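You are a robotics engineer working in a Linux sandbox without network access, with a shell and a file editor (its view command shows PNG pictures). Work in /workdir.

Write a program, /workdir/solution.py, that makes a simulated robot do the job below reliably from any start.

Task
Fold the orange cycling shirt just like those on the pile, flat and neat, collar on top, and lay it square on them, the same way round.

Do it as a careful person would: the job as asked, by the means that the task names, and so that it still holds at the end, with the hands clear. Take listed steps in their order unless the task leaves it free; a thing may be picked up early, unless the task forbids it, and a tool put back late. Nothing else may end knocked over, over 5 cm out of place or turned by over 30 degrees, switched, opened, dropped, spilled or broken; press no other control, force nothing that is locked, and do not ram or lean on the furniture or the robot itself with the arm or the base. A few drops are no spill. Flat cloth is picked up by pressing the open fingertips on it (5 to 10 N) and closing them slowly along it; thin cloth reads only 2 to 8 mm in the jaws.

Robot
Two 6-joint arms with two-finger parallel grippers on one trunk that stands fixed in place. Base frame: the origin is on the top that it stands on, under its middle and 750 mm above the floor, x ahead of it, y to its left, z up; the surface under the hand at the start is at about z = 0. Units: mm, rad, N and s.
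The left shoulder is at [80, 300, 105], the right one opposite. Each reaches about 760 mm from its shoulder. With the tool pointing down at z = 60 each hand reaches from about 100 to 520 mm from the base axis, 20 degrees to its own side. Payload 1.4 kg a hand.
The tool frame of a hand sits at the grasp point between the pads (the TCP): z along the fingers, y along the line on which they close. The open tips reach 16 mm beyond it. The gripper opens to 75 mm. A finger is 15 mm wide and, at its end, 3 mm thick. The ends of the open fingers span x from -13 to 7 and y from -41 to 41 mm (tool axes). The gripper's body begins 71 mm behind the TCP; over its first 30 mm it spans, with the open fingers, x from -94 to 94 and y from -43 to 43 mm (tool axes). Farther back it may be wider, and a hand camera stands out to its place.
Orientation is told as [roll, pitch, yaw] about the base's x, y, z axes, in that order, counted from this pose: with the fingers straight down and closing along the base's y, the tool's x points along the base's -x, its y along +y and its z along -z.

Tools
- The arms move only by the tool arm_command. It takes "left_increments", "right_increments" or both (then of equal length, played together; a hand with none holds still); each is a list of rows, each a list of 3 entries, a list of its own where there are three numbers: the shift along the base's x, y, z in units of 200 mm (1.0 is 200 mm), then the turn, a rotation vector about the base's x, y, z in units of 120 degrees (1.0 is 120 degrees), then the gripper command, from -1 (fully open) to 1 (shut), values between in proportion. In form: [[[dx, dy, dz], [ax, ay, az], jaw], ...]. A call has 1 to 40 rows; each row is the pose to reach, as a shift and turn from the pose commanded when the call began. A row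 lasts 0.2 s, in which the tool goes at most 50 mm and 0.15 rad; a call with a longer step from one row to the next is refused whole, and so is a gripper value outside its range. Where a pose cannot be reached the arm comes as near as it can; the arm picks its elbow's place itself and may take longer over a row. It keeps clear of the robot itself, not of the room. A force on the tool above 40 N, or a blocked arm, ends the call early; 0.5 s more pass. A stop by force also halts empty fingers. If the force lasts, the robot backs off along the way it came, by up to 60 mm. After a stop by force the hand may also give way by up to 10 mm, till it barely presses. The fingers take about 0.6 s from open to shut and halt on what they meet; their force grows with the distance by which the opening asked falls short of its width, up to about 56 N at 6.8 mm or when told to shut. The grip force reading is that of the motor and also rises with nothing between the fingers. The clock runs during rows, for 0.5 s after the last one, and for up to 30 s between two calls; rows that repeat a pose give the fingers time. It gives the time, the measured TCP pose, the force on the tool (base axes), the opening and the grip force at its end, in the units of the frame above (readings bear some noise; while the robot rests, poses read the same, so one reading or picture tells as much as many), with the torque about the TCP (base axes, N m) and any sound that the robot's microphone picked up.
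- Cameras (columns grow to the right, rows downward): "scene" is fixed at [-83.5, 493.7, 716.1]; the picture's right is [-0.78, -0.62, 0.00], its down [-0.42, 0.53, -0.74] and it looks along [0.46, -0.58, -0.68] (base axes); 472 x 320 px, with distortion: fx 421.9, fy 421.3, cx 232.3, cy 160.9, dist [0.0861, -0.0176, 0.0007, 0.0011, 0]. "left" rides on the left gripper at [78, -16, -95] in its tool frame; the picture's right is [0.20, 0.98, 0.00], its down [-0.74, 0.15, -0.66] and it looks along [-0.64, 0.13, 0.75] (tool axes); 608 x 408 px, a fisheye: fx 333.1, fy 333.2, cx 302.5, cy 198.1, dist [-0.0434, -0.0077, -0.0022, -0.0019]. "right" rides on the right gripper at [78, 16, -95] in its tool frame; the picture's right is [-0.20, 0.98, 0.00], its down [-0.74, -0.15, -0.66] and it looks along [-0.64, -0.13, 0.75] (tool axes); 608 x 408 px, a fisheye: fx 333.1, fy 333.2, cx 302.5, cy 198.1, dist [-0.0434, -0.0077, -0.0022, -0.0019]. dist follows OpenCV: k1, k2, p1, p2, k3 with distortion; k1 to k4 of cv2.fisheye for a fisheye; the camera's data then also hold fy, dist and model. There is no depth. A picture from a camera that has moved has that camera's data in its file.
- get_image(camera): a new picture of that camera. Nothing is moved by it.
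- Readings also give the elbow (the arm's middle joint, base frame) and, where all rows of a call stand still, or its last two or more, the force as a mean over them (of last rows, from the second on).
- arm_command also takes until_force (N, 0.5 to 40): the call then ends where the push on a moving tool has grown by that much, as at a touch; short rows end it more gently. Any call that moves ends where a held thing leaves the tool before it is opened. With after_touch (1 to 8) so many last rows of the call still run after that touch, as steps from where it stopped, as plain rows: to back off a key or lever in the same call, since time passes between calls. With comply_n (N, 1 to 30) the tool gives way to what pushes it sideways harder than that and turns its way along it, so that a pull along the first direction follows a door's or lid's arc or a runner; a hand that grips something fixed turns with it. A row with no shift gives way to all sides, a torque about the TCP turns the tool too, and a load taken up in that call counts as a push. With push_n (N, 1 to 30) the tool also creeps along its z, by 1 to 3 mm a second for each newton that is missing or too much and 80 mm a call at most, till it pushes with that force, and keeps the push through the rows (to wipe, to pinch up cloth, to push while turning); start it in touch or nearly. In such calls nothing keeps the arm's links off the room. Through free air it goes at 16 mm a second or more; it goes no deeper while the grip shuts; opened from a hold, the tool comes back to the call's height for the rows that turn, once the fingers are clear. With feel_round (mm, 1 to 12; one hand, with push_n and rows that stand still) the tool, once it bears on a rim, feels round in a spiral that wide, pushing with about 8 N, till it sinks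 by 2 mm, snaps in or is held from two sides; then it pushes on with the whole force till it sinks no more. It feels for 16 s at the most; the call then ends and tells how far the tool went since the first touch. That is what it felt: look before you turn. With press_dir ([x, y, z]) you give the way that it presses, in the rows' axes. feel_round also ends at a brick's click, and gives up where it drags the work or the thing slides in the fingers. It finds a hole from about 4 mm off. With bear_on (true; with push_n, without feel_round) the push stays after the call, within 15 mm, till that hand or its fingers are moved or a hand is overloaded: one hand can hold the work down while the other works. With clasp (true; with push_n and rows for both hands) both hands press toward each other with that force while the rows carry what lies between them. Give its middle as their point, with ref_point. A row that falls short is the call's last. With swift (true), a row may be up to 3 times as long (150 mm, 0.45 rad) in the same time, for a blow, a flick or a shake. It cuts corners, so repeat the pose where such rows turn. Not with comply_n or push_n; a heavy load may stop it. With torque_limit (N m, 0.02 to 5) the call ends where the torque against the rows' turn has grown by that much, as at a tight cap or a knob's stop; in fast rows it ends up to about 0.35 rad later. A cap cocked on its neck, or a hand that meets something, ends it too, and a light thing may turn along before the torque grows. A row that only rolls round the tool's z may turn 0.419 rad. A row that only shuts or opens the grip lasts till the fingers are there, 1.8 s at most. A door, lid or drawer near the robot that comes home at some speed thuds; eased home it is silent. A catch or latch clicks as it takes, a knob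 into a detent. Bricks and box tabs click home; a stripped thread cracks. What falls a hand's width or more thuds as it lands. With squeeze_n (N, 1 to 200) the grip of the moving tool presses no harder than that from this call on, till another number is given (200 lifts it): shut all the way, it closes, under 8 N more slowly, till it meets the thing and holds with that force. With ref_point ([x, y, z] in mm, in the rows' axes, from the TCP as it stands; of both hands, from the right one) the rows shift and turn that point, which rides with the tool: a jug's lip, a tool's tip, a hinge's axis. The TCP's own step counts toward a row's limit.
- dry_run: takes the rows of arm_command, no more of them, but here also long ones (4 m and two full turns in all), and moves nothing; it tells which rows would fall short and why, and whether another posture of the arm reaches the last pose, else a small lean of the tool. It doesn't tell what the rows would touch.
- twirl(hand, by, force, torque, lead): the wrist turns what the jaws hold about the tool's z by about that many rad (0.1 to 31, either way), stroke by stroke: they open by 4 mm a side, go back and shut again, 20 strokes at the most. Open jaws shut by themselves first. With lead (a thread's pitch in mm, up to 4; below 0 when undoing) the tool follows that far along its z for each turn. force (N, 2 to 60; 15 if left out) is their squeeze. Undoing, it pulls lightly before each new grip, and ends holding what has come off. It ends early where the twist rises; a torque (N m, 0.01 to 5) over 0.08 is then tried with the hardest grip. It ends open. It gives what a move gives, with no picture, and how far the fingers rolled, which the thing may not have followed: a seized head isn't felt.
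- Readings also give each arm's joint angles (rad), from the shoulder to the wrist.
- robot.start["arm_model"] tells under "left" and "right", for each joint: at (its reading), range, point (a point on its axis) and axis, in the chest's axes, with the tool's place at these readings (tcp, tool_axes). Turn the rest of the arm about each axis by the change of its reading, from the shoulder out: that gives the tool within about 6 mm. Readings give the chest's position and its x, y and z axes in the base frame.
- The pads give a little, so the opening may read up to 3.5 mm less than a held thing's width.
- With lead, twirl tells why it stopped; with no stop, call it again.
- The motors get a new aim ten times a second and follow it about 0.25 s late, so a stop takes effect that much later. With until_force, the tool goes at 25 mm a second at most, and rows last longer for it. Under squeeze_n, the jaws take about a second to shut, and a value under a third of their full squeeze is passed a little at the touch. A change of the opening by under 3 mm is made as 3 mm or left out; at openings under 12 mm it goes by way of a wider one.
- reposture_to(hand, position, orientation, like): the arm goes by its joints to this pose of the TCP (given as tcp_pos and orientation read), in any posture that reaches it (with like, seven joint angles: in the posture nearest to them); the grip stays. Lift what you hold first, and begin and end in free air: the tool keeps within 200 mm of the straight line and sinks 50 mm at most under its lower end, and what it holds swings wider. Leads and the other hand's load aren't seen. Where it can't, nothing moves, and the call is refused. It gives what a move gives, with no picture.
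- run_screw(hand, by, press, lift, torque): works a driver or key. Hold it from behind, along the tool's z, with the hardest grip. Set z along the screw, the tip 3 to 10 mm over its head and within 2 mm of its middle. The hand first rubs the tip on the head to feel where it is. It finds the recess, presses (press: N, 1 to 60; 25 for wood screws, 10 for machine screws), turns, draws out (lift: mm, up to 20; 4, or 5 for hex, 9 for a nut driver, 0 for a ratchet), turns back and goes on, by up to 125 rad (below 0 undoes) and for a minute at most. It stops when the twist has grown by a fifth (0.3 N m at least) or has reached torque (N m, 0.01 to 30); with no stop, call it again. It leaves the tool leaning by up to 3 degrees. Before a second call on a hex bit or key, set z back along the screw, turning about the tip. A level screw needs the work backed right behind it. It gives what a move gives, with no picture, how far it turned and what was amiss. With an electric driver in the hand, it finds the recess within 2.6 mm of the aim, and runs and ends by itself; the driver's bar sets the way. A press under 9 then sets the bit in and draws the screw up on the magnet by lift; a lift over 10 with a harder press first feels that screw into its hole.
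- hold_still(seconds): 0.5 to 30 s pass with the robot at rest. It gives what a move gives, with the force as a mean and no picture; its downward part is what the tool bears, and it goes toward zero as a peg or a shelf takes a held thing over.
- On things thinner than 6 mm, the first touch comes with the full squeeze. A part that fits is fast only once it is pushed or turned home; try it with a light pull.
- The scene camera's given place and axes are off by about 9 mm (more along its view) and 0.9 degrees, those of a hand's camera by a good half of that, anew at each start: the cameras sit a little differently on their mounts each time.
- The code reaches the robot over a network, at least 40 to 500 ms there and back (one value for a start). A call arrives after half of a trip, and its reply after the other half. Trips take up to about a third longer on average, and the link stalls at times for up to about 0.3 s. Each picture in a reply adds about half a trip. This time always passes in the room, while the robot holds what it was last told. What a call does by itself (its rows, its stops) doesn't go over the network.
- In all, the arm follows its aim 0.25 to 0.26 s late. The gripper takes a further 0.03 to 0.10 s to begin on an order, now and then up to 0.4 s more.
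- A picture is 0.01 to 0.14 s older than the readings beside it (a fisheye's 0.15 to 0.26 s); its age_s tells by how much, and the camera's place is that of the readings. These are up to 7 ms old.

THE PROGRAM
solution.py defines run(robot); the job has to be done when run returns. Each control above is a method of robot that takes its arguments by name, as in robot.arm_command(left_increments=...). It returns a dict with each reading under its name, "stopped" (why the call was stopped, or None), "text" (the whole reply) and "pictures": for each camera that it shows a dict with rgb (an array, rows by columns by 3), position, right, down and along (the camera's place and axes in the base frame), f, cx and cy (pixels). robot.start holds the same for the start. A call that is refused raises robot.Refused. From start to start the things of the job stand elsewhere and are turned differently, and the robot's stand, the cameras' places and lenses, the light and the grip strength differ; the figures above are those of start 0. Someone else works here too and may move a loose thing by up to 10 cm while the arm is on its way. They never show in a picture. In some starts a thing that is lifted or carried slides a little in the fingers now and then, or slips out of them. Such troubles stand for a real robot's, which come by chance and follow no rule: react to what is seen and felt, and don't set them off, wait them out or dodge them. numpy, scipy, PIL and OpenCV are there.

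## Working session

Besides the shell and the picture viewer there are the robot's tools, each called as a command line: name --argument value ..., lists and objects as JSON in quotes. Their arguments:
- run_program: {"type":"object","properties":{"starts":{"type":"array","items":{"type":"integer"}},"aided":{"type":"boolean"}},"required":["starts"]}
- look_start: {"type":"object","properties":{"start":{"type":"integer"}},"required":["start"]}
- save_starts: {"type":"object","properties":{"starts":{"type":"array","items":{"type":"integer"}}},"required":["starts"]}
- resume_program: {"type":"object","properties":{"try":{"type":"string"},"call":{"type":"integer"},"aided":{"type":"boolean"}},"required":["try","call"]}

Start 0 reads:
time: 0.0
left_tcp_pos: [395.6, 295.9, 115.7]
left_orientation: [-0.005, 0.023, 0.0]
left_wrist_force: [-0.1, 0.2, 0.0]
left_wrist_torque: [-0.02, -0.01, 0.02]
left_finger_gap: 75.0
left_grip_force: 0.1
left_joint angles: [0.009, 0.442, 0.0, 1.325, 1.398, 1.566, 0.009]
left_elbow: [192.9, 298.8, 344.0]
right_tcp_pos: [396.7, -295.6, 121.5]
right_orientation: [0.007, 0.031, 0.0]
right_wrist_force: [-0.3, 0.0, 0.3]
right_wrist_torque: [0.03, -0.03, -0.01]
right_finger_gap: 75.0
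right_grip_force: 0.0
right_joint angles: [0.009, 0.457, 0.0, 1.279, 1.436, 1.564, 0.009]
right_elbow: [197.2, -299.0, 341.9]
chest position: [-0.1, 0.2, 104.8]
chest axes: [[1.0, 0.0, 0.0], [0.0, 1.0, 0.0], [0.0, 0.0, 1.0]]
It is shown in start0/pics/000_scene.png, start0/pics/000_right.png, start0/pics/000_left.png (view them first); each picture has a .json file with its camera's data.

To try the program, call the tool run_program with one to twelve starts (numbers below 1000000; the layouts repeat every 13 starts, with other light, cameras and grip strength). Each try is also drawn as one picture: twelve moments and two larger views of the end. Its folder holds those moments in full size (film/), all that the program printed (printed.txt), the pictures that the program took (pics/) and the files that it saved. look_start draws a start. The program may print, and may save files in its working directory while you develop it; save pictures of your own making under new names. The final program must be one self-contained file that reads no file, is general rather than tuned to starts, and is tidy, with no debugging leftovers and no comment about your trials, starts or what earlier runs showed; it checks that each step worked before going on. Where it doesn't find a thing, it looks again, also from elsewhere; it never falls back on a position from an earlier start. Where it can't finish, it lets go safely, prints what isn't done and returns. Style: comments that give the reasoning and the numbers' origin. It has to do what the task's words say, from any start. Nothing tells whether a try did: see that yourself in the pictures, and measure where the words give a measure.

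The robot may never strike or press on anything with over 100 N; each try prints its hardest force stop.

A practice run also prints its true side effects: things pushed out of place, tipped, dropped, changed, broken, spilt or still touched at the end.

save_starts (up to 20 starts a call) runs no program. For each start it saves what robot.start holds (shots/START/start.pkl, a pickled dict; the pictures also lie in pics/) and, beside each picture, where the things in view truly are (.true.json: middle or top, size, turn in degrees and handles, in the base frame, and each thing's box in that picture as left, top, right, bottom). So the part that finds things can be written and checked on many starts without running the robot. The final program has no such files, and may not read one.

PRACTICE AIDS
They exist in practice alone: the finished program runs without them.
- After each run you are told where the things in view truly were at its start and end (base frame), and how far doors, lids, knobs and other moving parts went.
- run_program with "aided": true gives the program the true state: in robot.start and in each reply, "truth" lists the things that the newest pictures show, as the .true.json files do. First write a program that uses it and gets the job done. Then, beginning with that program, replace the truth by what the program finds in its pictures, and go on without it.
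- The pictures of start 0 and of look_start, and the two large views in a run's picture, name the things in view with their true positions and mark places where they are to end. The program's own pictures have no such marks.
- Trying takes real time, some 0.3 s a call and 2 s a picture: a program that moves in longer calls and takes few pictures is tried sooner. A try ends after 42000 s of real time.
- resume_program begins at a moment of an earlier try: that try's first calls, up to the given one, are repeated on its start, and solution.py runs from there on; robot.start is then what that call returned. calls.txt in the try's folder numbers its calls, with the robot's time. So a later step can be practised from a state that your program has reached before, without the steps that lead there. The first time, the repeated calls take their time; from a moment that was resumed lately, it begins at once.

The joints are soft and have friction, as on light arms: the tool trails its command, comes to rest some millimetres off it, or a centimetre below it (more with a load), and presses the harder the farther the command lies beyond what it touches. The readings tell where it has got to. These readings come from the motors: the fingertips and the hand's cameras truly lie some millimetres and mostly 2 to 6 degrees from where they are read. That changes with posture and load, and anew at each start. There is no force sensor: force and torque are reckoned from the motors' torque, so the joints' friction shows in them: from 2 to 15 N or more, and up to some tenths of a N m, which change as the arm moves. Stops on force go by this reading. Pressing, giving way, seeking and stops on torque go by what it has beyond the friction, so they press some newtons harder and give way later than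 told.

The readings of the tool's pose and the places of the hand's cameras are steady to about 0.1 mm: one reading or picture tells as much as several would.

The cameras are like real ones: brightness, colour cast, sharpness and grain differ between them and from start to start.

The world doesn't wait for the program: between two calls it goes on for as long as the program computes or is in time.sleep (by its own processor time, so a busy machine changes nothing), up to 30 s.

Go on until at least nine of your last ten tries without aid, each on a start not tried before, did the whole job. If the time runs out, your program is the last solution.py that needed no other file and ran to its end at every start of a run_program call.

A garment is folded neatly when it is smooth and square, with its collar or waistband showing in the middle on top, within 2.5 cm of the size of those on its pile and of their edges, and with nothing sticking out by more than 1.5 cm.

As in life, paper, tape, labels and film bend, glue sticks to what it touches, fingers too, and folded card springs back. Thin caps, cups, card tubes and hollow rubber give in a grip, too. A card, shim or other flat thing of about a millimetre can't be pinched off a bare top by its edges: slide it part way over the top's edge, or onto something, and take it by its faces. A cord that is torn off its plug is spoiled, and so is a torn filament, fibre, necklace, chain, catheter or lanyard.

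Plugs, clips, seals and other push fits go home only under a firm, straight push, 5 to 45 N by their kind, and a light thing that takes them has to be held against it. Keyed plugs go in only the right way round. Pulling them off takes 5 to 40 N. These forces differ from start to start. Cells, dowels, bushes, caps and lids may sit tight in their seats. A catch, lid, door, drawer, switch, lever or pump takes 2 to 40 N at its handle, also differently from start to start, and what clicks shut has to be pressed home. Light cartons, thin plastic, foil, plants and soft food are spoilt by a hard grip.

```bash
cd /workdir && ls -laR . | head -50 && cat start0/pics/*.json && nproc && free -g && python3 -c "import numpy, scipy, cv2, PIL; print(numpy.__version__, scipy.__version__, cv2.__version__, PIL.__version__)"
```

```text
.:
total 16
drwxr-xr-x  4 agent agent 4096 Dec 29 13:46 .
drwxr-xr-x 22 root  root  4096 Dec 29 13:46 ..
drwxr-xr-x  2 agent agent 4096 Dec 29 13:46 pics
drwxr-xr-x  3 agent agent 4096 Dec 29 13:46 start0

./pics:
total 8
drwxr-xr-x 2 agent agent 4096 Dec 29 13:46 .
drwxr-xr-x 4 agent agent 4096 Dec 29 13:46 ..

./start0:
total 12
drwxr-xr-x 3 agent agent 4096 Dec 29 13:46 .
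drwxr-xr-x 4 agent agent 4096 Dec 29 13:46 ..
drwxr-xr-x 2 agent agent 4096 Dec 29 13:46 pics

./start0/pics:
total 896
drwxr-xr-x 2 agent agent   4096 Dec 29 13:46 .
drwxr-xr-x 3 agent agent   4096 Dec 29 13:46 ..
-rw-r--r-- 1 agent agent    273 Jan  1  1970 000_left.json
-rw-r--r-- 1 agent agent 284844 Jan  1  1970 000_left.png
-rw-r--r-- 1 agent agent    276 Jan  1  1970 000_right.json
-rw-r--r-- 1 agent agent 373229 Jan  1  1970 000_right.png
-rw-r--r-- 1 agent agent    273 Jan  1  1970 000_scene.json
-rw-r--r-- 1 agent agent 230200 Jan  1  1970 000_scene.png
{"position": [319.9, 279.6, 212.4], "right": [-0.2043, 0.9789, 0.0003], "down": [0.7526, 0.1569, 0.6395], "along": [0.626, 0.1309, -0.7688], "f": 333.1, "cx": 302.5, "cy": 198.1, "fy": 333.2, "dist": [-0.0434, -0.0077, -0.0022, -0.0019], "model": "fisheye", "age_s": 0.198}{"position": [321.9, -280.2, 218.6], "right": [0.2019, 0.9794, 0.0015], "down": [0.7586, -0.1573, 0.6323], "along": [0.6195, -0.1265, -0.7748], "f": 333.1, "cx": 302.5, "cy": 198.1, "fy": 333.2, "dist": [-0.0434, -0.0077, -0.0022, -0.0019], "model": "fisheye", "age_s": 0.185}{"position": [-83.5, 493.7, 716.1], "right": [-0.7809, -0.6247, 0.0], "down": [-0.4218, 0.5272, -0.7376], "along": [0.4608, -0.576, -0.6752], "f": 421.9, "cx": 232.3, "cy": 160.9, "fy": 421.3, "dist": [0.0861, -0.0176, 0.0007, 0.0011, 0], "model": "radial", "age_s": 0.109}2
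               total        used        free      shared  buff/cache   available
Mem:               3           0           3           0           0           3
Swap:              0           0           0
2.3.5 1.16.1 4.12.0 12.3.0
```

View /workdir/start0/pics/000_scene.png

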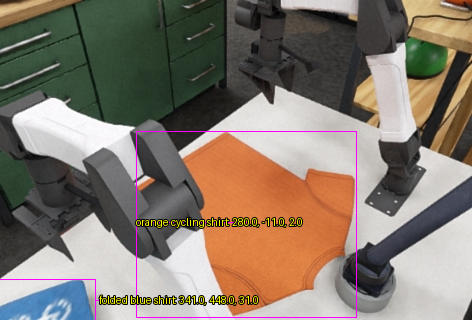

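View /workdir/start0/pics/000_left.png

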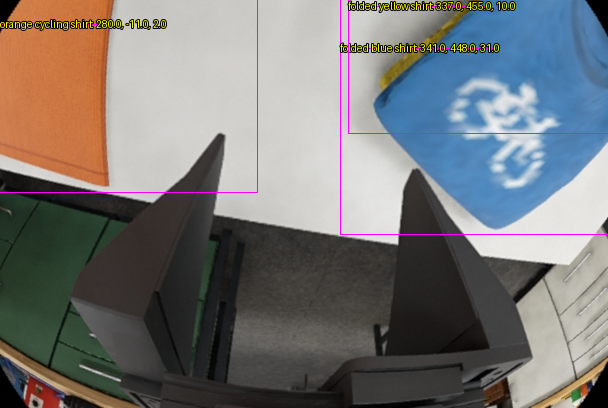

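View /workdir/start0/pics/000_right.png

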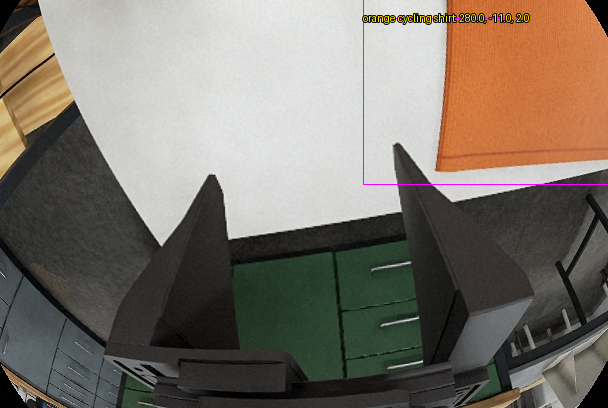

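save_starts --starts '[0,1,2,3,4,5,6,7,8,9,10,11,12]'

```text
shots/0: start.pkl, pics/000_scene.true.json, pics/000_right.true.json, pics/000_left.true.json
shots/1: start.pkl, pics/000_scene.true.json, pics/000_right.true.json, pics/000_left.true.json
shots/2: start.pkl, pics/000_scene.true.json, pics/000_right.true.json, pics/000_left.true.json
shots/3: start.pkl, pics/000_scene.true.json, pics/000_right.true.json, pics/000_left.true.json
shots/4: start.pkl, pics/000_scene.true.json, pics/000_right.true.json, pics/000_left.true.json
shots/5: start.pkl, pics/000_scene.true.json, pics/000_right.true.json, pics/000_left.true.json
shots/6: start.pkl, pics/000_scene.true.json, pics/000_right.true.json, pics/000_left.true.json
shots/7: start.pkl, pics/000_scene.true.json, pics/000_right.true.json, pics/000_left.true.json
shots/8: start.pkl, pics/000_scene.true.json, pics/000_right.true.json, pics/000_left.true.json
shots/9: start.pkl, pics/000_scene.true.json, pics/000_right.true.json, pics/000_left.true.json
shots/10: start.pkl, pics/000_scene.true.json, pics/000_right.true.json, pics/000_left.true.json
shots/11: start.pkl, pics/000_scene.true.json, pics/000_right.true.json, pics/000_left.true.json
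shots/12: start.pkl, pics/000_scene.true.json, pics/000_right.true.json, pics/000_left.true.json
```

look_start --start 1

```text
time: 0.0
left_tcp_pos: [396.2, 296.4, 110.0]
left_orientation: [-0.004, 0.019, 0.003]
left_wrist_force: [-0.6, -0.5, 0.6]
left_wrist_torque: [0.04, 0.03, 0.0]
left_finger_gap: 75.0
left_grip_force: 0.1
left_joint angles: [0.007, 0.44, 0.0, 1.349, 1.372, 1.567, 0.01]
left_elbow: [192.0, 299.1, 343.9]
right_tcp_pos: [398.8, -296.0, 120.6]
right_orientation: [0.005, 0.021, -0.002]
right_wrist_force: [0.2, 0.3, 0.5]
right_wrist_torque: [0.04, -0.03, 0.01]
right_finger_gap: 75.0
right_grip_force: 0.1
right_joint angles: [0.009, 0.456, 0.0, 1.285, 1.422, 1.566, 0.01]
right_elbow: [196.2, -299.0, 342.1]
chest position: [-0.0, 0.1, 105.2]
chest axes: [[1.0, 0.0, 0.0], [0.0, 1.0, 0.0], [0.0, 0.0, 1.0]]
pictures: runs/002_start1/pics/000_scene.png, runs/002_start1/pics/000_right.png, runs/002_start1/pics/000_left.png
```

```bash
cd /workdir && for i in 0 1 2 3 4 5 6 7 8 9 10 11 12; do echo "== $i"; cat shots/$i/pics/000_scene.true.json; echo; cat shots/$i/pics/000_left.true.json; echo;  cat shots/$i/pics/000_right.true.json; echo; done | cut -c1-900; python3 -c "
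import pickle
d=pickle.load(open('shots/0/start.pkl','rb'))
for k,v in d.items():
    if k=='pictures':
        for c,p in v.items(): print(c,{a:(b if a!='rgb' else b.shape) for a,b in p.items()})
    else: print(k,repr(v))
"
```

```text
== 0
{"time_s": 0.0, "things": [{"name": "orange cycling shirt", "centre": [280.0, -11.0, 2.0], "corners": [[495.0, -199.0, 2.0], [526.0, 133.0, 2.0], [189.0, 251.0, 3.0], [143.0, -252.0, 3.0]], "top_z": 9.0, "own_corners": [[526.0, 133.0, 2.0], [495.0, -199.0, 2.0], [143.0, -252.0, 3.0], [189.0, 251.0, 3.0]], "lies_open": 1.0, "neck": [78.0, 8.0, 2.0], "box": [136, 131, 356, 317]}, {"name": "folded blue shirt", "centre": [341.0, 448.0, 31.0], "size": [189.0, 229.0, 21.0], "yaw": 63.0, "tilt": 0, "foot_top_z": [21.0, 42.0], "box": [-12, 279, 95, 326]}, {"name": "folded yellow shirt", "centre": [337.0, 455.0, 10.0], "size": [189.0, 229.0, 21.0], "yaw": 60.0, "tilt": 0, "foot_top_z": [-2.0, 22.0]}]}
{"time_s": 0.0, "things": [{"name": "orange cycling shirt", "centre": [280.0, -11.0, 2.0], "corners": [[495.0, -199.0, 2.0], [526.0, 133.0, 2.0], [189.0, 251.0, 3.0], [143.0, -252.0, 3.0]], "top_z": 9.0, "own_corners": [[526.0, 133.0, 2.0], [495.0, -199.0, 2.0], [143.0, -252.0, 3.0], [189.0, 251.0, 3.0]], "lies_open": 1.0, "neck": [78.0, 8.0, 2.0], "box": [-46, -148, 257, 192]}, {"name": "folded blue shirt", "centre": [341.0, 448.0, 31.0], "size": [189.0, 229.0, 21.0], "yaw": 63.0, "tilt": 0, "foot_top_z": [21.0, 42.0], "box": [340, -143, 650, 234]}, {"name": "folded yellow shirt", "centre": [337.0, 455.0, 10.0], "size": [189.0, 229.0, 21.0], "yaw": 60.0, "tilt": 0, "foot_top_z": [-2.0, 22.0], "box": [348, -131, 622, 133]}]}
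{"time_s": 0.0, "things": [{"name": "orange cycling shirt", "centre": [280.0, -11.0, 2.0], "corners": [[495.0, -199.0, 2.0], [526.0, 133.0, 2.0], [189.0, 251.0, 3.0], [143.0, -252.0, 3.0]], "top_z": 9.0, "own_corners": [[526.0, 133.0, 2.0], [495.0, -199.0, 2.0], [143.0, -252.0, 3.0], [189.0, 251.0, 3.0]], "lies_open": 1.0, "neck": [78.0, 8.0, 2.0], "box": [363, -146, 651, 184]}, {"name": "folded blue shirt", "centre": [341.0, 448.0, 31.0], "size": [189.0, 229.0, 21.0], "yaw": 63.0, "tilt": 0, "foot_top_z": [21.0, 42.0]}, {"name": "folded yellow shirt", "centre": [337.0, 455.0, 10.0], "size": [189.0, 229.0, 21.0], "yaw": 60.0, "tilt": 0, "foot_top_z": [-2.0, 22.0]}]}
== 1
{"time_s": 0.0, "things": [{"name": "orange cycling shirt", "centre": [297.0, 34.0, 2.0], "corners": [[182.0, -218.0, 3.0], [528.0, -133.0, 2.0], [529.0, 200.0, 2.0], [183.0, 287.0, 3.0]], "top_z": 9.0, "own_corners": [[529.0, 200.0, 2.0], [528.0, -133.0, 2.0], [182.0, -218.0, 3.0], [183.0, 287.0, 3.0]], "lies_open": 1.0, "neck": [94.0, 34.0, 2.0], "box": [77, 171, 342, 324]}, {"name": "folded blue shirt", "centre": [287.0, 499.0, 31.0], "size": [189.0, 229.0, 21.0], "yaw": 101.0, "tilt": 0, "foot_top_z": [21.0, 42.0], "box": [394, 285, 478, 326]}, {"name": "folded yellow shirt", "centre": [273.0, 498.0, 10.0], "size": [189.0, 229.0, 21.0], "yaw": 99.0, "tilt": 0, "foot_top_z": [-2.0, 22.0]}]}
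{"time_s": 0.0, "things": [{"name": "orange cycling shirt", "centre": [297.0, 34.0, 2.0], "corners": [[182.0, -218.0, 3.0], [528.0, -133.0, 2.0], [529.0, 200.0, 2.0], [183.0, 287.0, 3.0]], "top_z": 9.0, "own_corners": [[529.0, 200.0, 2.0], [528.0, -133.0, 2.0], [182.0, -218.0, 3.0], [183.0, 287.0, 3.0]], "lies_open": 1.0, "neck": [94.0, 34.0, 2.0], "box": [-46, -150, 337, 219]}, {"name": "folded blue shirt", "centre": [287.0, 499.0, 31.0], "size": [189.0, 229.0, 21.0], "yaw": 101.0, "tilt": 0, "foot_top_z": [21.0, 42.0], "box": [412, -137, 650, 178]}, {"name": "folded yellow shirt", "centre": [273.0, 498.0, 10.0], "size": [189.0, 229.0, 21.0], "yaw": 99.0, "tilt": 0, "foot_top_z": [-2.0, 22.0], "box": [408, -138, 619, 154]}]}
{"time_s": 0.0, "things": [{"name": "orange cycling shirt", "centre": [297.0, 34.0, 2.0], "corners": [[182.0, -218.0, 3.0], [528.0, -133.0, 2.0], [529.0, 200.0, 2.0], [183.0, 287.0, 3.0]], "top_z": 9.0, "own_corners": [[529.0, 200.0, 2.0], [528.0, -133.0, 2.0], [182.0, -218.0, 3.0], [183.0, 287.0, 3.0]], "lies_open": 1.0, "neck": [94.0, 34.0, 2.0], "box": [384, -143, 651, 210]}, {"name": "folded blue shirt", "centre": [287.0, 499.0, 31.0], "size": [189.0, 229.0, 21.0], "yaw": 101.0, "tilt": 0, "foot_top_z": [21.0, 42.0]}, {"name": "folded yellow shirt", "centre": [273.0, 498.0, 10.0], "size": [189.0, 229.0, 21.0], "yaw": 99.0, "tilt": 0, "foot_top_z": [-2.0, 22.0]}]}
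== 2
{"time_s": 0.0, "things": [{"name": "orange cycling shirt", "centre": [274.0, -3.0, 2.0], "corners": [[154.0, -253.0, 3.0], [502.0, -174.0, 2.0], [509.0, 159.0, 2.0], [164.0, 252.0, 3.0]], "top_z": 8.0, "own_corners": [[509.0, 159.0, 2.0], [502.0, -174.0, 2.0], [154.0, -253.0, 3.0], [164.0, 252.0, 3.0]], "lies_open": 1.0, "neck": [71.0, 1.0, 2.0], "box": [111, 117, 344, 294]}, {"name": "folded blue shirt", "centre": [323.0, 481.0, 31.0], "size": [189.0, 229.0, 21.0], "yaw": 121.0, "tilt": 0, "foot_top_z": [21.0, 42.0]}, {"name": "folded yellow shirt", "centre": [310.0, 486.0, 10.0], "size": [189.0, 229.0, 21.0], "yaw": 118.0, "tilt": 0, "foot_top_z": [-2.0, 22.0]}]}
{"time_s": 0.0, "things": [{"name": "orange cycling shirt", "centre": [274.0, -3.0, 2.0], "corners": [[154.0, -253.0, 3.0], [502.0, -174.0, 2.0], [509.0, 159.0, 2.0], [164.0, 252.0, 3.0]], "top_z": 8.0, "own_corners": [[509.0, 159.0, 2.0], [502.0, -174.0, 2.0], [154.0, -253.0, 3.0], [164.0, 252.0, 3.0]], "lies_open": 1.0, "neck": [71.0, 1.0, 2.0], "box": [-46, -148, 256, 191]}, {"name": "folded blue shirt", "centre": [323.0, 481.0, 31.0], "size": [189.0, 229.0, 21.0], "yaw": 121.0, "tilt": 0, "foot_top_z": [21.0, 42.0], "box": [419, -114, 651, 223]}, {"name": "folded yellow shirt", "centre": [310.0, 486.0, 10.0], "size": [189.0, 229.0, 21.0], "yaw": 118.0, "tilt": 0, "foot_top_z": [-2.0, 22.0], "box": [410, -123, 651, 197]}]}
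{"time_s": 0.0, "things": [{"name": "orange cycling shirt", "centre": [274.0, -3.0, 2.0], "corners": [[154.0, -253.0, 3.0], [502.0, -174.0, 2.0], [509.0, 159.0, 2.0], [164.0, 252.0, 3.0]], "top_z": 8.0, "own_corners": [[509.0, 159.0, 2.0], [502.0, -174.0, 2.0], [154.0, -253.0, 3.0], [164.0, 252.0, 3.0]], "lies_open": 1.0, "neck": [71.0, 1.0, 2.0], "box": [369, -145, 651, 189]}, {"name": "folded blue shirt", "centre": [323.0, 481.0, 31.0], "size": [189.0, 229.0, 21.0], "yaw": 121.0, "tilt": 0, "foot_top_z": [21.0, 42.0]}, {"name": "folded yellow shirt", "centre": [310.0, 486.0, 10.0], "size": [189.0, 229.0, 21.0], "yaw": 118.0, "tilt": 0, "foot_top_z": [-2.0, 22.0]}]}
== 3
{"time_s": 0.0, "things": [{"name": "orange cycling shirt", "centre": [297.0, 11.0, 2.0], "corners": [[193.0, -246.0, 3.0], [535.0, -146.0, 2.0], [521.0, 187.0, 2.0], [172.0, 258.0, 3.0]], "top_z": 8.0, "own_corners": [[521.0, 187.0, 2.0], [535.0, -146.0, 2.0], [193.0, -246.0, 3.0], [172.0, 258.0, 3.0]], "lies_open": 1.0, "neck": [94.0, 2.0, 2.0], "box": [159, 171, 364, 324]}, {"name": "folded blue shirt", "centre": [295.0, 458.0, 31.0], "size": [189.0, 229.0, 21.0], "yaw": 63.0, "tilt": 0, "foot_top_z": [21.0, 42.0], "box": [-12, 271, 84, 326]}, {"name": "folded yellow shirt", "centre": [292.0, 465.0, 10.0], "size": [189.0, 229.0, 21.0], "yaw": 60.0, "tilt": 0, "foot_top_z": [-2.0, 22.0], "box": [75, 287, 84, 321]}]}
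{"time_s": 0.0, "things": [{"name": "orange cycling shirt", "centre": [297.0, 11.0, 2.0], "corners": [[193.0, -246.0, 3.0], [535.0, -146.0, 2.0], [521.0, 187.0, 2.0], [172.0, 258.0, 3.0]], "top_z": 8.0, "own_corners": [[521.0, 187.0, 2.0], [535.0, -146.0, 2.0], [193.0, -246.0, 3.0], [172.0, 258.0, 3.0]], "lies_open": 1.0, "neck": [94.0, 2.0, 2.0], "box": [-46, -145, 232, 205]}, {"name": "folded blue shirt", "centre": [295.0, 458.0, 31.0], "size": [189.0, 229.0, 21.0], "yaw": 63.0, "tilt": 0, "foot_top_z": [21.0, 42.0], "box": [346, -148, 650, 182]}, {"name": "folded yellow shirt", "centre": [292.0, 465.0, 10.0], "size": [189.0, 229.0, 21.0], "yaw": 60.0, "tilt": 0, "foot_top_z": [-2.0, 22.0], "box": [357, -126, 550, 54]}]}
{"time_s": 0.0, "things": [{"name": "orange cycling shirt", "centre": [297.0, 11.0, 2.0], "corners": [[193.0, -246.0, 3.0], [535.0, -146.0, 2.0], [521.0, 187.0, 2.0], [172.0, 258.0, 3.0]], "top_z": 8.0, "own_corners": [[521.0, 187.0, 2.0], [535.0, -146.0, 2.0], [193.0, -246.0, 3.0], [172.0, 258.0, 3.0]], "lies_open": 1.0, "neck": [94.0, 2.0, 2.0], "box": [317, -150, 651, 193]}, {"name": "folded blue shirt", "centre": [295.0, 458.0, 31.0], "size": [189.0, 229.0, 21.0], "yaw": 63.0, "tilt": 0, "foot_top_z": [21.0, 42.0]}, {"name": "folded yellow shirt", "centre": [292.0, 465.0, 10.0], "size": [189.0, 229.0, 21.0], "yaw": 60.0, "tilt": 0, "foot_top_z": [-2.0, 22.0]}]}
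== 4
{"time_s": 0.0, "things": [{"name": "orange cycling shirt", "centre": [429.0, -236.0, 2.0], "corners": [[552.0, -485.0, 3.0], [705.0, -163.0, 2.0], [448.0, 49.0, 2.0], [162.0, -165.0, 3.0]], "top_z": 8.0, "own_corners": [[448.0, 49.0, 2.0], [705.0, -163.0, 2.0], [552.0, -485.0, 3.0], [162.0, -165.0, 3.0]], "lies_open": 1.0, "neck": [301.0, -393.0, 2.0], "box": [57, 186, 292, 320]}, {"name": "folded blue shirt", "centre": [285.0, 125.0, 31.0], "size": [189.0, 229.0, 21.0], "yaw": 130.0, "tilt": 0, "foot_top_z": [21.0, 42.0], "box": [296, 249, 343, 323]}, {"name": "folded yellow shirt", "centre": [269.0, 127.0, 10.0], "size": [189.0, 229.0, 21.0], "yaw": 128.0, "tilt": 0, "foot_top_z": [-2.0, 22.0]}]}
{"time_s": 0.0, "things": [{"name": "orange cycling shirt", "centre": [429.0, -236.0, 2.0], "corners": [[552.0, -485.0, 3.0], [705.0, -163.0, 2.0], [448.0, 49.0, 2.0], [162.0, -165.0, 3.0]], "top_z": 8.0, "own_corners": [[448.0, 49.0, 2.0], [705.0, -163.0, 2.0], [552.0, -485.0, 3.0], [162.0, -165.0, 3.0]], "lies_open": 1.0, "neck": [301.0, -393.0, 2.0], "box": [-45, -18, 74, 244]}, {"name": "folded blue shirt", "centre": [285.0, 125.0, 31.0], "size": [189.0, 229.0, 21.0], "yaw": 130.0, "tilt": 0, "foot_top_z": [21.0, 42.0], "box": [-41, -150, 280, 132]}, {"name": "folded yellow shirt", "centre": [269.0, 127.0, 10.0], "size": [189.0, 229.0, 21.0], "yaw": 128.0, "tilt": 0, "foot_top_z": [-2.0, 22.0], "box": [155, -150, 282, -30]}]}
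{"time_s": 0.0, "things": [{"name": "orange cycling shirt", "centre": [429.0, -236.0, 2.0], "corners": [[552.0, -485.0, 3.0], [705.0, -163.0, 2.0], [448.0, 49.0, 2.0], [162.0, -165.0, 3.0]], "top_z": 8.0, "own_corners": [[448.0, 49.0, 2.0], [705.0, -163.0, 2.0], [552.0, -485.0, 3.0], [162.0, -165.0, 3.0]], "lies_open": 1.0, "neck": [301.0, -393.0, 2.0], "box": [87, -133, 626, 281]}, {"name": "folded blue shirt", "centre": [285.0, 125.0, 31.0], "size": [189.0, 229.0, 21.0], "yaw": 130.0, "tilt": 0, "foot_top_z": [21.0, 42.0]}, {"name": "folded yellow shirt", "centre": [269.0, 127.0, 10.0], "size": [189.0, 229.0, 21.0], "yaw": 128.0, "tilt": 0, "foot_top_z": [-2.0, 22.0]}]}
== 5
{"time_s": 0.0, "things": [{"name": "orange cycling shirt", "centre": [410.0, -261.0, 2.0], "corners": [[510.0, -519.0, 3.0], [691.0, -211.0, 2.0], [453.0, 22.0, 2.0], [149.0, -166.0, 3.0]], "top_z": 8.0, "own_corners": [[453.0, 22.0, 2.0], [691.0, -211.0, 2.0], [510.0, -519.0, 3.0], [149.0, -166.0, 3.0]], "lies_open": 1.0, "neck": [268.0, -405.0, 2.0], "box": [67, 171, 367, 324]}, {"name": "folded blue shirt", "centre": [271.0, 107.0, 31.0], "size": [189.0, 229.0, 21.0], "yaw": 139.0, "tilt": 0, "foot_top_z": [21.0, 42.0], "box": [253, 115, 359, 165]}, {"name": "folded yellow shirt", "centre": [258.0, 101.0, 10.0], "size": [189.0, 229.0, 21.0], "yaw": 136.0, "tilt": 0, "foot_top_z": [-2.0, 22.0], "box": [251, 130, 353, 171]}]}
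{"time_s": 0.0, "things": [{"name": "orange cycling shirt", "centre": [410.0, -261.0, 2.0], "corners": [[510.0, -519.0, 3.0], [691.0, -211.0, 2.0], [453.0, 22.0, 2.0], [149.0, -166.0, 3.0]], "top_z": 8.0, "own_corners": [[453.0, 22.0, 2.0], [691.0, -211.0, 2.0], [510.0, -519.0, 3.0], [149.0, -166.0, 3.0]], "lies_open": 1.0, "neck": [268.0, -405.0, 2.0], "box": [-45, -1, 52, 223]}, {"name": "folded blue shirt", "centre": [271.0, 107.0, 31.0], "size": [189.0, 229.0, 21.0], "yaw": 139.0, "tilt": 0, "foot_top_z": [21.0, 42.0], "box": [-38, -148, 255, 116]}, {"name": "folded yellow shirt", "centre": [258.0, 101.0, 10.0], "size": [189.0, 229.0, 21.0], "yaw": 136.0, "tilt": 0, "foot_top_z": [-2.0, 22.0], "box": [160, -148, 261, -26]}]}
{"time_s": 0.0, "things": [{"name": "orange cycling shirt", "centre": [410.0, -261.0, 2.0], "corners": [[510.0, -519.0, 3.0], [691.0, -211.0, 2.0], [453.0, 22.0, 2.0], [149.0, -166.0, 3.0]], "top_z": 8.0, "own_corners": [[453.0, 22.0, 2.0], [691.0, -211.0, 2.0], [510.0, -519.0, 3.0], [149.0, -166.0, 3.0]], "lies_open": 1.0, "neck": [268.0, -405.0, 2.0], "box": [73, -130, 613, 289]}, {"name": "folded blue shirt", "centre": [271.0, 107.0, 31.0], "size": [189.0, 229.0, 21.0], "yaw": 139.0, "tilt": 0, "foot_top_z": [21.0, 42.0]}, {"name": "folded yellow shirt", "centre": [258.0, 101.0, 10.0], "size": [189.0, 229.0, 21.0], "yaw": 136.0, "tilt": 0, "foot_top_z": [-2.0, 22.0]}]}
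== 6
{"time_s": 0.0, "things": [{"name": "orange cycling shirt", "centre": [468.0, -263.0, 2.0], "corners": [[752.0, -290.0, 2.0], [584.0, -2.0, 2.0], [241.0, -103.0, 3.0], [497.0, -537.0, 2.0]], "top_z": 10.0, "own_corners": [[584.0, -2.0, 2.0], [752.0, -290.0, 2.0], [497.0, -537.0, 2.0], [241.0, -103.0, 3.0]], "lies_open": 1.0, "neck": [293.0, -365.0, 2.0], "box": [23, 184, 283, 325]}, {"name": "folded blue shirt", "centre": [270.0, 106.0, 31.0], "size": [189.0, 229.0, 21.0], "yaw": 137.0, "tilt": 0, "foot_top_z": [21.0, 42.0], "box": [307, 216, 432, 296]}, {"name": "folded yellow shirt", "centre": [257.0, 103.0, 10.0], "size": [189.0, 229.0, 21.0], "yaw": 135.0, "tilt": 0, "foot_top_z": [-2.0, 22.0], "box": [309, 231, 432, 301]}]}
{"time_s": 0.0, "things": [{"name": "orange cycling shirt", "centre": [468.0, -263.0, 2.0], "corners": [[752.0, -290.0, 2.0], [584.0, -2.0, 2.0], [241.0, -103.0, 3.0], [497.0, -537.0, 2.0]], "top_z": 10.0, "own_corners": [[584.0, -2.0, 2.0], [752.0, -290.0, 2.0], [497.0, -537.0, 2.0], [241.0, -103.0, 3.0]], "lies_open": 1.0, "neck": [293.0, -365.0, 2.0], "box": [-45, 18, 62, 232]}, {"name": "folded blue shirt", "centre": [270.0, 106.0, 31.0], "size": [189.0, 229.0, 21.0], "yaw": 137.0, "tilt": 0, "foot_top_z": [21.0, 42.0], "box": [-38, -149, 269, 113]}, {"name": "folded yellow shirt", "centre": [257.0, 103.0, 10.0], "size": [189.0, 229.0, 21.0], "yaw": 135.0, "tilt": 0, "foot_top_z": [-2.0, 22.0], "box": [181, -149, 274, -34]}]}
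{"time_s": 0.0, "things": [{"name": "orange cycling shirt", "centre": [468.0, -263.0, 2.0], "corners": [[752.0, -290.0, 2.0], [584.0, -2.0, 2.0], [241.0, -103.0, 3.0], [497.0, -537.0, 2.0]], "top_z": 10.0, "own_corners": [[584.0, -2.0, 2.0], [752.0, -290.0, 2.0], [497.0, -537.0, 2.0], [241.0, -103.0, 3.0]], "lies_open": 1.0, "neck": [293.0, -365.0, 2.0], "box": [89, -133, 638, 316]}, {"name": "folded blue shirt", "centre": [270.0, 106.0, 31.0], "size": [189.0, 229.0, 21.0], "yaw": 137.0, "tilt": 0, "foot_top_z": [21.0, 42.0]}, {"name": "folded yellow shirt", "centre": [257.0, 103.0, 10.0], "size": [189.0, 229.0, 21.0], "yaw": 135.0, "tilt": 0, "foot_top_z": [-2.0, 22.0]}]}
== 7
{"time_s": 0.0, "things": [{"name": "orange cycling shirt", "centre": [278.0, -9.0, 2.0], "corners": [[160.0, -260.0, 3.0], [508.0, -178.0, 2.0], [511.0, 155.0, 2.0], [167.0, 244.0, 3.0]], "top_z": 10.0, "own_corners": [[511.0, 155.0, 2.0], [508.0, -178.0, 2.0], [160.0, -260.0, 3.0], [167.0, 244.0, 3.0]], "lies_open": 1.0, "neck": [75.0, -7.0, 2.0], "box": [123, 195, 368, 324]}, {"name": "folded blue shirt", "centre": [282.0, 479.0, 31.0], "size": [189.0, 229.0, 21.0], "yaw": 66.0, "tilt": 0, "foot_top_z": [21.0, 42.0], "box": [49, 321, 70, 325]}, {"name": "folded yellow shirt", "centre": [277.0, 485.0, 10.0], "size": [189.0, 229.0, 21.0], "yaw": 64.0, "tilt": 0, "foot_top_z": [-2.0, 22.0]}]}
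< truncated lines 31-34 >
..."neck": [82.0, -34.0, 2.0], "box": [109, 100, 326, 291]}, {"name": "folded blue shirt", "centre": [338.0, 400.0, 31.0], "size": [189.0, 229.0, 21.0], "yaw": 86.0, "tilt": 0, "foot_top_z": [21.0, 42.0], "box": [76, 299, 168, 324]}, {"name": "folded yellow shirt", "centre": [328.0, 412.0, 10.0], "size": [189.0, 229.0, 21.0], "yaw": 83.0, "tilt": 0, "foot_top_z": [-2.0, 22.0]}]}
{"time_s": 0.0, "things": [{"name": "orange cycling shirt", "centre": [284.0, -15.0, 2.0], "corners": [[193.0, -277.0, 3.0], [530.0, -159.0, 2.0], [499.0, 173.0, 2.0], [146.0, 226.0, 3.0]], "top_z": 8.0, "own_corners": [[499.0, 173.0, 2.0], [530.0, -159.0, 2.0], [193.0, -277.0, 3.0], [146.0, 226.0, 3.0]], "lies_open": 1.0, "neck": [82.0, -34.0, 2.0], "box": [-46, -143, 219, 185]}, {"name": "folded blue shirt", "centre": [338.0, 400.0, 31.0], "size": [189.0, 229.0, 21.0], "yaw": 86.0, "tilt": 0, "foot_top_z": [21.0, 42.0], "box": [314, -137, 637, 226]}, {"name": "folded yellow shirt", "centre": [328.0, 412.0, 10.0], "size": [189.0, 229.0, 21.0], "yaw": 83.0, "tilt": 0, "foot_top_z": [-2.0, 22.0], "box": [328, 63, 362, 136]}]}
{"time_s": 0.0, "things": [{"name": "orange cycling shirt", "centre": [284.0, -15.0, 2.0], "corners": [[193.0, -277.0, 3.0], [530.0, -159.0, 2.0], [499.0, 173.0, 2.0], [146.0, 226.0, 3.0]], "top_z": 8.0, "own_corners": [[499.0, 173.0, 2.0], [530.0, -159.0, 2.0], [193.0, -277.0, 3.0], [146.0, 226.0, 3.0]], "lies_open": 1.0, "neck": [82.0, -34.0, 2.0], "box": [258, -150, 651, 205]}, {"name": "folded blue shirt", "centre": [338.0, 400.0, 31.0], "size": [189.0, 229.0, 21.0], "yaw": 86.0, "tilt": 0, "foot_top_z": [21.0, 42.0]}, {"name": "folded yellow shirt", "centre": [328.0, 412.0, 10.0], "size": [189.0, 229.0, 21.0], "yaw": 83.0, "tilt": 0, "foot_top_z":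 [-2.0, 22.0]}]}
== 9
{"time_s": 0.0, "things": [{"name": "orange cycling shirt", "centre": [288.0, 51.0, 2.0], "corners": [[508.0, -130.0, 2.0], [530.0, 202.0, 2.0], [190.0, 311.0, 3.0], [156.0, -193.0, 3.0]], "top_z": 8.0, "own_corners": [[530.0, 202.0, 2.0], [508.0, -130.0, 2.0], [156.0, -193.0, 3.0], [190.0, 311.0, 3.0]], "lies_open": 1.0, "neck": [86.0, 65.0, 2.0], "box": [144, 191, 358, 292]}, {"name": "folded blue shirt", "centre": [333.0, 397.0, 31.0], "size": [189.0, 229.0, 21.0], "yaw": 85.0, "tilt": 0, "foot_top_z": [21.0, 42.0], "box": [341, 228, 443, 294]}, {"name": "folded yellow shirt", "centre": [323.0, 410.0, 10.0], "size": [189.0, 229.0, 21.0], "yaw": 83.0, "tilt": 0, "foot_top_z": [-2.0, 22.0], "box": [342, 253, 447, 303]}]}
{"time_s": 0.0, "things": [{"name": "orange cycling shirt", "centre": [288.0, 51.0, 2.0], "corners": [[508.0, -130.0, 2.0], [530.0, 202.0, 2.0], [190.0, 311.0, 3.0], [156.0, -193.0, 3.0]], "top_z": 8.0, "own_corners": [[530.0, 202.0, 2.0], [508.0, -130.0, 2.0], [156.0, -193.0, 3.0], [190.0, 311.0, 3.0]], "lies_open": 1.0, "neck": [86.0, 65.0, 2.0], "box": [-46, -143, 456, 220]}, {"name": "folded blue shirt", "centre": [333.0, 397.0, 31.0], "size": [189.0, 229.0, 21.0], "yaw": 85.0, "tilt": 0, "foot_top_z": [21.0, 42.0], "box": [310, -150, 641, 219]}, {"name": "folded yellow shirt", "centre": [323.0, 410.0, 10.0], "size": [189.0, 229.0, 21.0], "yaw": 83.0, "tilt": 0, "foot_top_z": [-2.0, 22.0], "box": [321, 70, 345, 132]}]}
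{"time_s": 0.0, "things": [{"name": "orange cycling shirt", "centre": [288.0, 51.0, 2.0], "corners": [[508.0, -130.0, 2.0], [530.0, 202.0, 2.0], [190.0, 311.0, 3.0], [156.0, -193.0, 3.0]], "top_z": 8.0, "own_corners": [[530.0, 202.0, 2.0], [508.0, -130.0, 2.0], [156.0, -193.0, 3.0], [190.0, 311.0, 3.0]], "lies_open": 1.0, "neck": [86.0, 65.0, 2.0], "box": [408, -138, 651, 189]}, {"name": "folded blue shirt", "centre": [333.0, 397.0, 31.0], "size": [189.0, 229.0, 21.0], "yaw": 85.0, "tilt": 0, "foot_top_z": [21.0, 42.0]}, {"name": "folded yellow shirt", "centre": [323.0, 410.0, 10.0], "size": [189.0, 229.0, 21.0], "yaw": 83.0, "tilt": 0, "foot_top_z": [-2.0, 22.0]}]}
== 10
{"time_s": 0.0, "things": [{"name": "orange cycling shirt", "centre": [448.0, -278.0, 2.0], "corners": [[733.0, -264.0, 2.0], [526.0, -3.0, 2.0], [202.0, -151.0, 3.0], [516.0, -546.0, 3.0]], "top_z": 8.0, "own_corners": [[526.0, -3.0, 2.0], [733.0, -264.0, 2.0], [516.0, -546.0, 3.0], [202.0, -151.0, 3.0]], "lies_open": 1.0, "neck": [290.0, -404.0, 2.0], "box": [137, 160, 303, 230]}, {"name": "folded blue shirt", "centre": [266.0, 142.0, 31.0], "size": [189.0, 229.0, 21.0], "yaw": 139.0, "tilt": 0, "foot_top_z": [21.0, 42.0], "box": [177, 233, 352, 324]}, {"name": "folded yellow shirt", "centre": [253.0, 136.0, 10.0], "size": [189.0, 229.0, 21.0], "yaw": 136.0, "tilt": 0, "foot_top_z": [-2.0, 22.0], "box": [183, 281, 357, 324]}]}
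{"time_s": 0.0, "things": [{"name": "orange cycling shirt", "centre": [448.0, -278.0, 2.0], "corners": [[733.0, -264.0, 2.0], [526.0, -3.0, 2.0], [202.0, -151.0, 3.0], [516.0, -546.0, 3.0]], "top_z": 8.0, "own_corners": [[526.0, -3.0, 2.0], [733.0, -264.0, 2.0], [516.0, -546.0, 3.0], [202.0, -151.0, 3.0]], "lies_open": 1.0, "neck": [290.0, -404.0, 2.0], "box": [-45, 52, 34, 238]}, {"name": "folded blue shirt", "centre": [266.0, 142.0, 31.0], "size": [189.0, 229.0, 21.0], "yaw": 139.0, "tilt": 0, "foot_top_z": [21.0, 42.0], "box": [-38, -150, 313, 114]}, {"name": "folded yellow shirt", "centre": [253.0, 136.0, 10.0], "size": [189.0, 229.0, 21.0], "yaw": 136.0, "tilt": 0, "foot_top_z": [-2.0, 22.0]}]}
{"time_s": 0.0, "things": [{"name": "orange cycling shirt", "centre": [448.0, -278.0, 2.0], "corners": [[733.0, -264.0, 2.0], [526.0, -3.0, 2.0], [202.0, -151.0, 3.0], [516.0, -546.0, 3.0]], "top_z": 8.0, "own_corners": [[526.0, -3.0, 2.0], [733.0, -264.0, 2.0], [516.0, -546.0, 3.0], [202.0, -151.0, 3.0]], "lies_open": 1.0, "neck": [290.0, -404.0, 2.0], "box": [74, -129, 581, 312]}, {"name": "folded blue shirt", "centre": [266.0, 142.0, 31.0], "size": [189.0, 229.0, 21.0], "yaw": 139.0, "tilt": 0, "foot_top_z": [21.0, 42.0]}, {"name": "folded yellow shirt", "centre": [253.0, 136.0, 10.0], "size": [189.0, 229.0, 21.0], "yaw": 136.0, "tilt": 0, "foot_top_z": [-2.0, 22.0]}]}
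== 11
{"time_s": 0.0, "things": [{"name": "orange cycling shirt", "centre": [431.0, -251.0, 2.0], "corners": [[716.0, -235.0, 2.0], [508.0, 24.0, 2.0], [184.0, -126.0, 3.0], [500.0, -519.0, 3.0]], "top_z": 8.0, "own_corners": [[508.0, 24.0, 2.0], [716.0, -235.0, 2.0], [500.0, -519.0, 3.0], [184.0, -126.0, 3.0]], "lies_open": 1.0, "neck": [273.0, -378.0, 2.0], "box": [231, 148, 470, 326]}, {"name": "folded blue shirt", "centre": [240.0, 99.0, 31.0], "size": [189.0, 229.0, 21.0], "yaw": 129.0, "tilt": 0, "foot_top_z": [21.0, 42.0], "box": [83, 208, 200, 324]}, {"name": "folded yellow shirt", "centre": [224.0, 103.0, 10.0], "size": [189.0, 229.0, 21.0], "yaw": 126.0, "tilt": 0, "foot_top_z": [-2.0, 22.0], "box": [85, 270, 197, 324]}]}
{"time_s": 0.0, "things": [{"name": "orange cycling shirt", "centre": [431.0, -251.0, 2.0], "corners": [[716.0, -235.0, 2.0], [508.0, 24.0, 2.0], [184.0, -126.0, 3.0], [500.0, -519.0, 3.0]], "top_z": 8.0, "own_corners": [[508.0, 24.0, 2.0], [716.0, -235.0, 2.0], [500.0, -519.0, 3.0], [184.0, -126.0, 3.0]], "lies_open": 1.0, "neck": [273.0, -378.0, 2.0], "box": [-44, 31, 46, 262]}, {"name": "folded blue shirt", "centre": [240.0, 99.0, 31.0], "size": [189.0, 229.0, 21.0], "yaw": 129.0, "tilt": 0, "foot_top_z": [21.0, 42.0], "box": [-30, -145, 234, 78]}, {"name": "folded yellow shirt", "centre": [224.0, 103.0, 10.0], "size": [189.0, 229.0, 21.0], "yaw": 126.0, "tilt": 0, "foot_top_z": [-2.0, 22.0], "box": [85, -146, 243, -8]}]}
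{"time_s": 0.0, "things": [{"name": "orange cycling shirt", "centre": [431.0, -251.0, 2.0], "corners": [[716.0, -235.0, 2.0], [508.0, 24.0, 2.0], [184.0, -126.0, 3.0], [500.0, -519.0, 3.0]], "top_z": 8.0, "own_corners": [[508.0, 24.0, 2.0], [716.0, -235.0, 2.0], [500.0, -519.0, 3.0], [184.0, -126.0, 3.0]], "lies_open": 1.0, "neck": [273.0, -378.0, 2.0], "box": [64, -127, 614, 295]}, {"name": "folded blue shirt", "centre": [240.0, 99.0, 31.0], "size": [189.0, 229.0, 21.0], "yaw": 129.0, "tilt": 0, "foot_top_z": [21.0, 42.0]}, {"name": "folded yellow shirt", "centre": [224.0, 103.0, 10.0], "size": [189.0, 229.0, 21.0], "yaw": 126.0, "tilt": 0, "foot_top_z": [-2.0, 22.0]}]}
== 12
{"time_s": 0.0, "things": [{"name": "orange cycling shirt", "centre": [420.0, -245.0, 2.0], "corners": [[542.0, -494.0, 3.0], [696.0, -173.0, 2.0], [440.0, 39.0, 2.0], [153.0, -173.0, 3.0]], "top_z": 8.0, "own_corners": [[440.0, 39.0, 2.0], [696.0, -173.0, 2.0], [542.0, -494.0, 3.0], [153.0, -173.0, 3.0]], "lies_open": 1.0, "neck": [291.0, -401.0, 2.0], "box": [41, 178, 318, 325]}, {"name": "folded blue shirt", "centre": [284.0, 119.0, 31.0], "size": [189.0, 229.0, 21.0], "yaw": 134.0, "tilt": 0, "foot_top_z": [21.0, 42.0], "box": [314, 196, 451, 279]}, {"name": "folded yellow shirt", "centre": [270.0, 119.0, 10.0], "size": [189.0, 229.0, 21.0], "yaw": 132.0, "tilt": 0, "foot_top_z": [-2.0, 22.0], "box": [315, 217, 447, 284]}]}
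{"time_s": 0.0, "things": [{"name": "orange cycling shirt", "centre": [420.0, -245.0, 2.0], "corners": [[542.0, -494.0, 3.0], [696.0, -173.0, 2.0], [440.0, 39.0, 2.0], [153.0, -173.0, 3.0]], "top_z": 8.0, "own_corners": [[440.0, 39.0, 2.0], [696.0, -173.0, 2.0], [542.0, -494.0, 3.0], [153.0, -173.0, 3.0]], "lies_open": 1.0, "neck": [291.0, -401.0, 2.0], "box": [-45, -36, 79, 230]}, {"name": "folded blue shirt", "centre": [284.0, 119.0, 31.0], "size": [189.0, 229.0, 21.0], "yaw": 134.0, "tilt": 0, "foot_top_z": [21.0, 42.0], "box": [-41, -150, 286, 131]}, {"name": "folded yellow shirt", "centre": [270.0, 119.0, 10.0], "size": [189.0, 229.0, 21.0], "yaw": 132.0, "tilt": 0, "foot_top_z": [-2.0, 22.0], "box": [167, -150, 289, -26]}]}
{"time_s": 0.0, "things": [{"name": "orange cycling shirt", "centre": [420.0, -245.0, 2.0], "corners": [[542.0, -494.0, 3.0], [696.0, -173.0, 2.0], [440.0, 39.0, 2.0], [153.0, -173.0, 3.0]], "top_z": 8.0, "own_corners": [[440.0, 39.0, 2.0], [696.0, -173.0, 2.0], [542.0, -494.0, 3.0], [153.0, -173.0, 3.0]], "lies_open": 1.0, "neck": [291.0, -401.0, 2.0], "box": [71, -130, 626, 269]}, {"name": "folded blue shirt", "centre": [284.0, 119.0, 31.0], "size": [189.0, 229.0, 21.0], "yaw": 134.0, "tilt": 0, "foot_top_z": [21.0, 42.0]}, {"name": "folded yellow shirt", "centre": [270.0, 119.0, 10.0], "size": [189.0, 229.0, 21.0], "yaw": 132.0, "tilt": 0, "foot_top_z": [-2.0, 22.0]}]}
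stopped None
text 'time: 0.0\nleft_tcp_pos: [395.6, 295.9, 115.7]\nleft_orientation: [-0.005, 0.023, 0.0]\nleft_wrist_force: [-0.1, 0.2, 0.0]\nleft_wrist_torque: [-0.02, -0.01, 0.02]\nleft_finger_gap: 75.0\nleft_grip_force: 0.1\nleft_joint angles: [0.009, 0.442, 0.0, 1.325, 1.398, 1.566, 0.009]\nleft_elbow: [192.9, 298.8, 344.0]\nright_tcp_pos: [396.7, -295.6, 121.5]\nright_orientation: [0.007, 0.031, 0.0]\nright_wrist_force: [-0.3, 0.0, 0.3]\nright_wrist_torque: [0.03, -0.03, -0.01]\nright_finger_gap: 75.0\nright_grip_force: 0.0\nright_joint angles: [0.009, 0.457, 0.0, 1.279, 1.436, 1.564, 0.009]\nright_elbow: [197.2, -299.0, 341.9]\nchest position: [-0.1, 0.2, 104.8]\nchest axes: [[1.0, 0.0, 0.0], [0.0, 1.0, 0.0], [0.0, 0.0, 1.0]]'
time 0.0
left_tcp_pos [395.6, 295.9, 115.7]
left_orientation [-0.005, 0.023, 0.0]
left_wrist_force [-0.1, 0.2, 0.0]
left_wrist_torque [-0.02, -0.01, 0.02]
left_finger_gap 75.0
left_grip_force 0.1
left_joint angles [0.009, 0.442, 0.0, 1.325, 1.398, 1.566, 0.009]
left_elbow [192.9, 298.8, 344.0]
right_tcp_pos [396.7, -295.6, 121.5]
right_orientation [0.007, 0.031, 0.0]
right_wrist_force [-0.3, 0.0, 0.3]
right_wrist_torque [0.03, -0.03, -0.01]
right_finger_gap 75.0
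right_grip_force 0.0
right_joint angles [0.009, 0.457, 0.0, 1.279, 1.436, 1.564, 0.009]
right_elbow [197.2, -299.0, 341.9]
chest position [-0.1, 0.2, 104.8]
chest axes [[1.0, 0.0, 0.0], [0.0, 1.0, 0.0], [0.0, 0.0, 1.0]]
scene {'position': array([-83.5, 493.7, 716.1]), 'right': array([-0.7809, -0.6247,  0.    ]), 'down': array([-0.4218,  0.5272, -0.7376]), 'along': array([ 0.4608, -0.576 , -0.6752]), 'f': 421.9, 'cx': 232.3, 'cy': 160.9, 'fy': 421.3, 'dist': array([ 0.0861, -0.0176,  0.0007,  0.0011,  0.    ]), 'model': 'radial', 'age_s': 0.109, 'rgb': (320, 472, 3)}
right {'position': array([ 321.9, -280.2,  218.6]), 'right': array([0.2019, 0.9794, 0.0015]), 'down': array([ 0.7586, -0.1573,  0.6323]), 'along': array([ 0.6195, -0.1265, -0.7748]), 'f': 333.1, 'cx': 302.5, 'cy': 198.1, 'fy': 333.2, 'dist': array([-0.0434, -0.0077, -0.0022, -0.0019]), 'model': 'fisheye', 'age_s': 0.185, 'rgb': (408, 608, 3)}
left {'position': array([319.9, 279.6, 212.4]), 'right': array([-2.043e-01,  9.789e-01,  3.000e-04]), 'down': array([0.7526, 0.1569, 0.6395]), 'along': array([ 0.626 ,  0.1309, -0.7688]), 'f': 333.1, 'cx': 302.5, 'cy': 198.1, 'fy': 333.2, 'dist': array([-0.0434, -0.0077, -0.0022, -0.0019]), 'model': 'fisheye', 'age_s': 0.198, 'rgb': (408, 608, 3)}
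arm_model {'left': {'at': [0.00855, 0.44227, 0.0, 1.32401, 1.39818, 1.56504, 0.0089], 'range': [[-2.58309, 3.01942], [-1.53589, 2.05949], [0.0, 0.0], [0.03491, 3.05433], [-1.53589, 1.53589], [0.03491, 3.10669], [-2.05949, 2.05949]], 'point': [[60.0, 300.0, -40.9], [80.0, 299.8, 0.0], [80.0, 299.8, 0.0], [193.0, 298.8, 238.6], [444.9, 296.7, 250.0], [482.8, 296.4, 175.1], [442.5, 296.5, 140.7]], 'axis': [[0.0, 0.0, -1.0], [0.0086, 1.0, 0.0], [0.0, 0.0, 0.0], [0.0086, 1.0, 0.0], [0.0086, 1.0, 0.0], [0.9997, -0.0086, -0.0226], [0.0227, 0.0056, 0.9997]], 'slides': [False, False, False, False, False, False, False], 'tcp': [395.5, 295.8, 10.7], 'tool_axes': [[-0.9997, -0.0003, 0.0227], [-0.0004, 1.0, -0.0056], [-0.0227, -0.0056, -0.9997]]}, 'right': {'at': [0.00838, 0.45797, 0.0, 1.2795, 1.43571, 1.56382, 0.0082], 'range': [[-2.58309, 3.01942], [-1.53589, 2.05949], [0.0, 0.0], [0.03491, 3.05433], [-1.53589, 1.53589], [0.03491, 3.10669], [-2.05949, 2.05949]], 'point': [[60.0, -300.0, -40.9], [80.0, -299.8, 0.0], [80.0, -299.8, 0.0], [196.7, -298.8, 236.8], [448.3, -296.7, 255.3], [485.4, -296.5, 180.1], [444.8, -296.6, 146.1]], 'axis': [[0.0, 0.0, 1.0], [-0.0083, 1.0, 0.0], [0.0, 0.0, 0.0], [-0.0083, 1.0, 0.0], [-0.0083, 1.0, 0.0], [-0.9995, -0.0083, 0.0317], [-0.0318, 0.0068, -0.9995]], 'slides': [False, False, False, False, False, False, False], 'tcp': [396.7, -295.7, 16.5], 'tool_axes': [[-0.9995, -0.0002, 0.0318], [0.0001, 1.0, 0.0068], [-0.0318, 0.0068, -0.9995]]}}
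```

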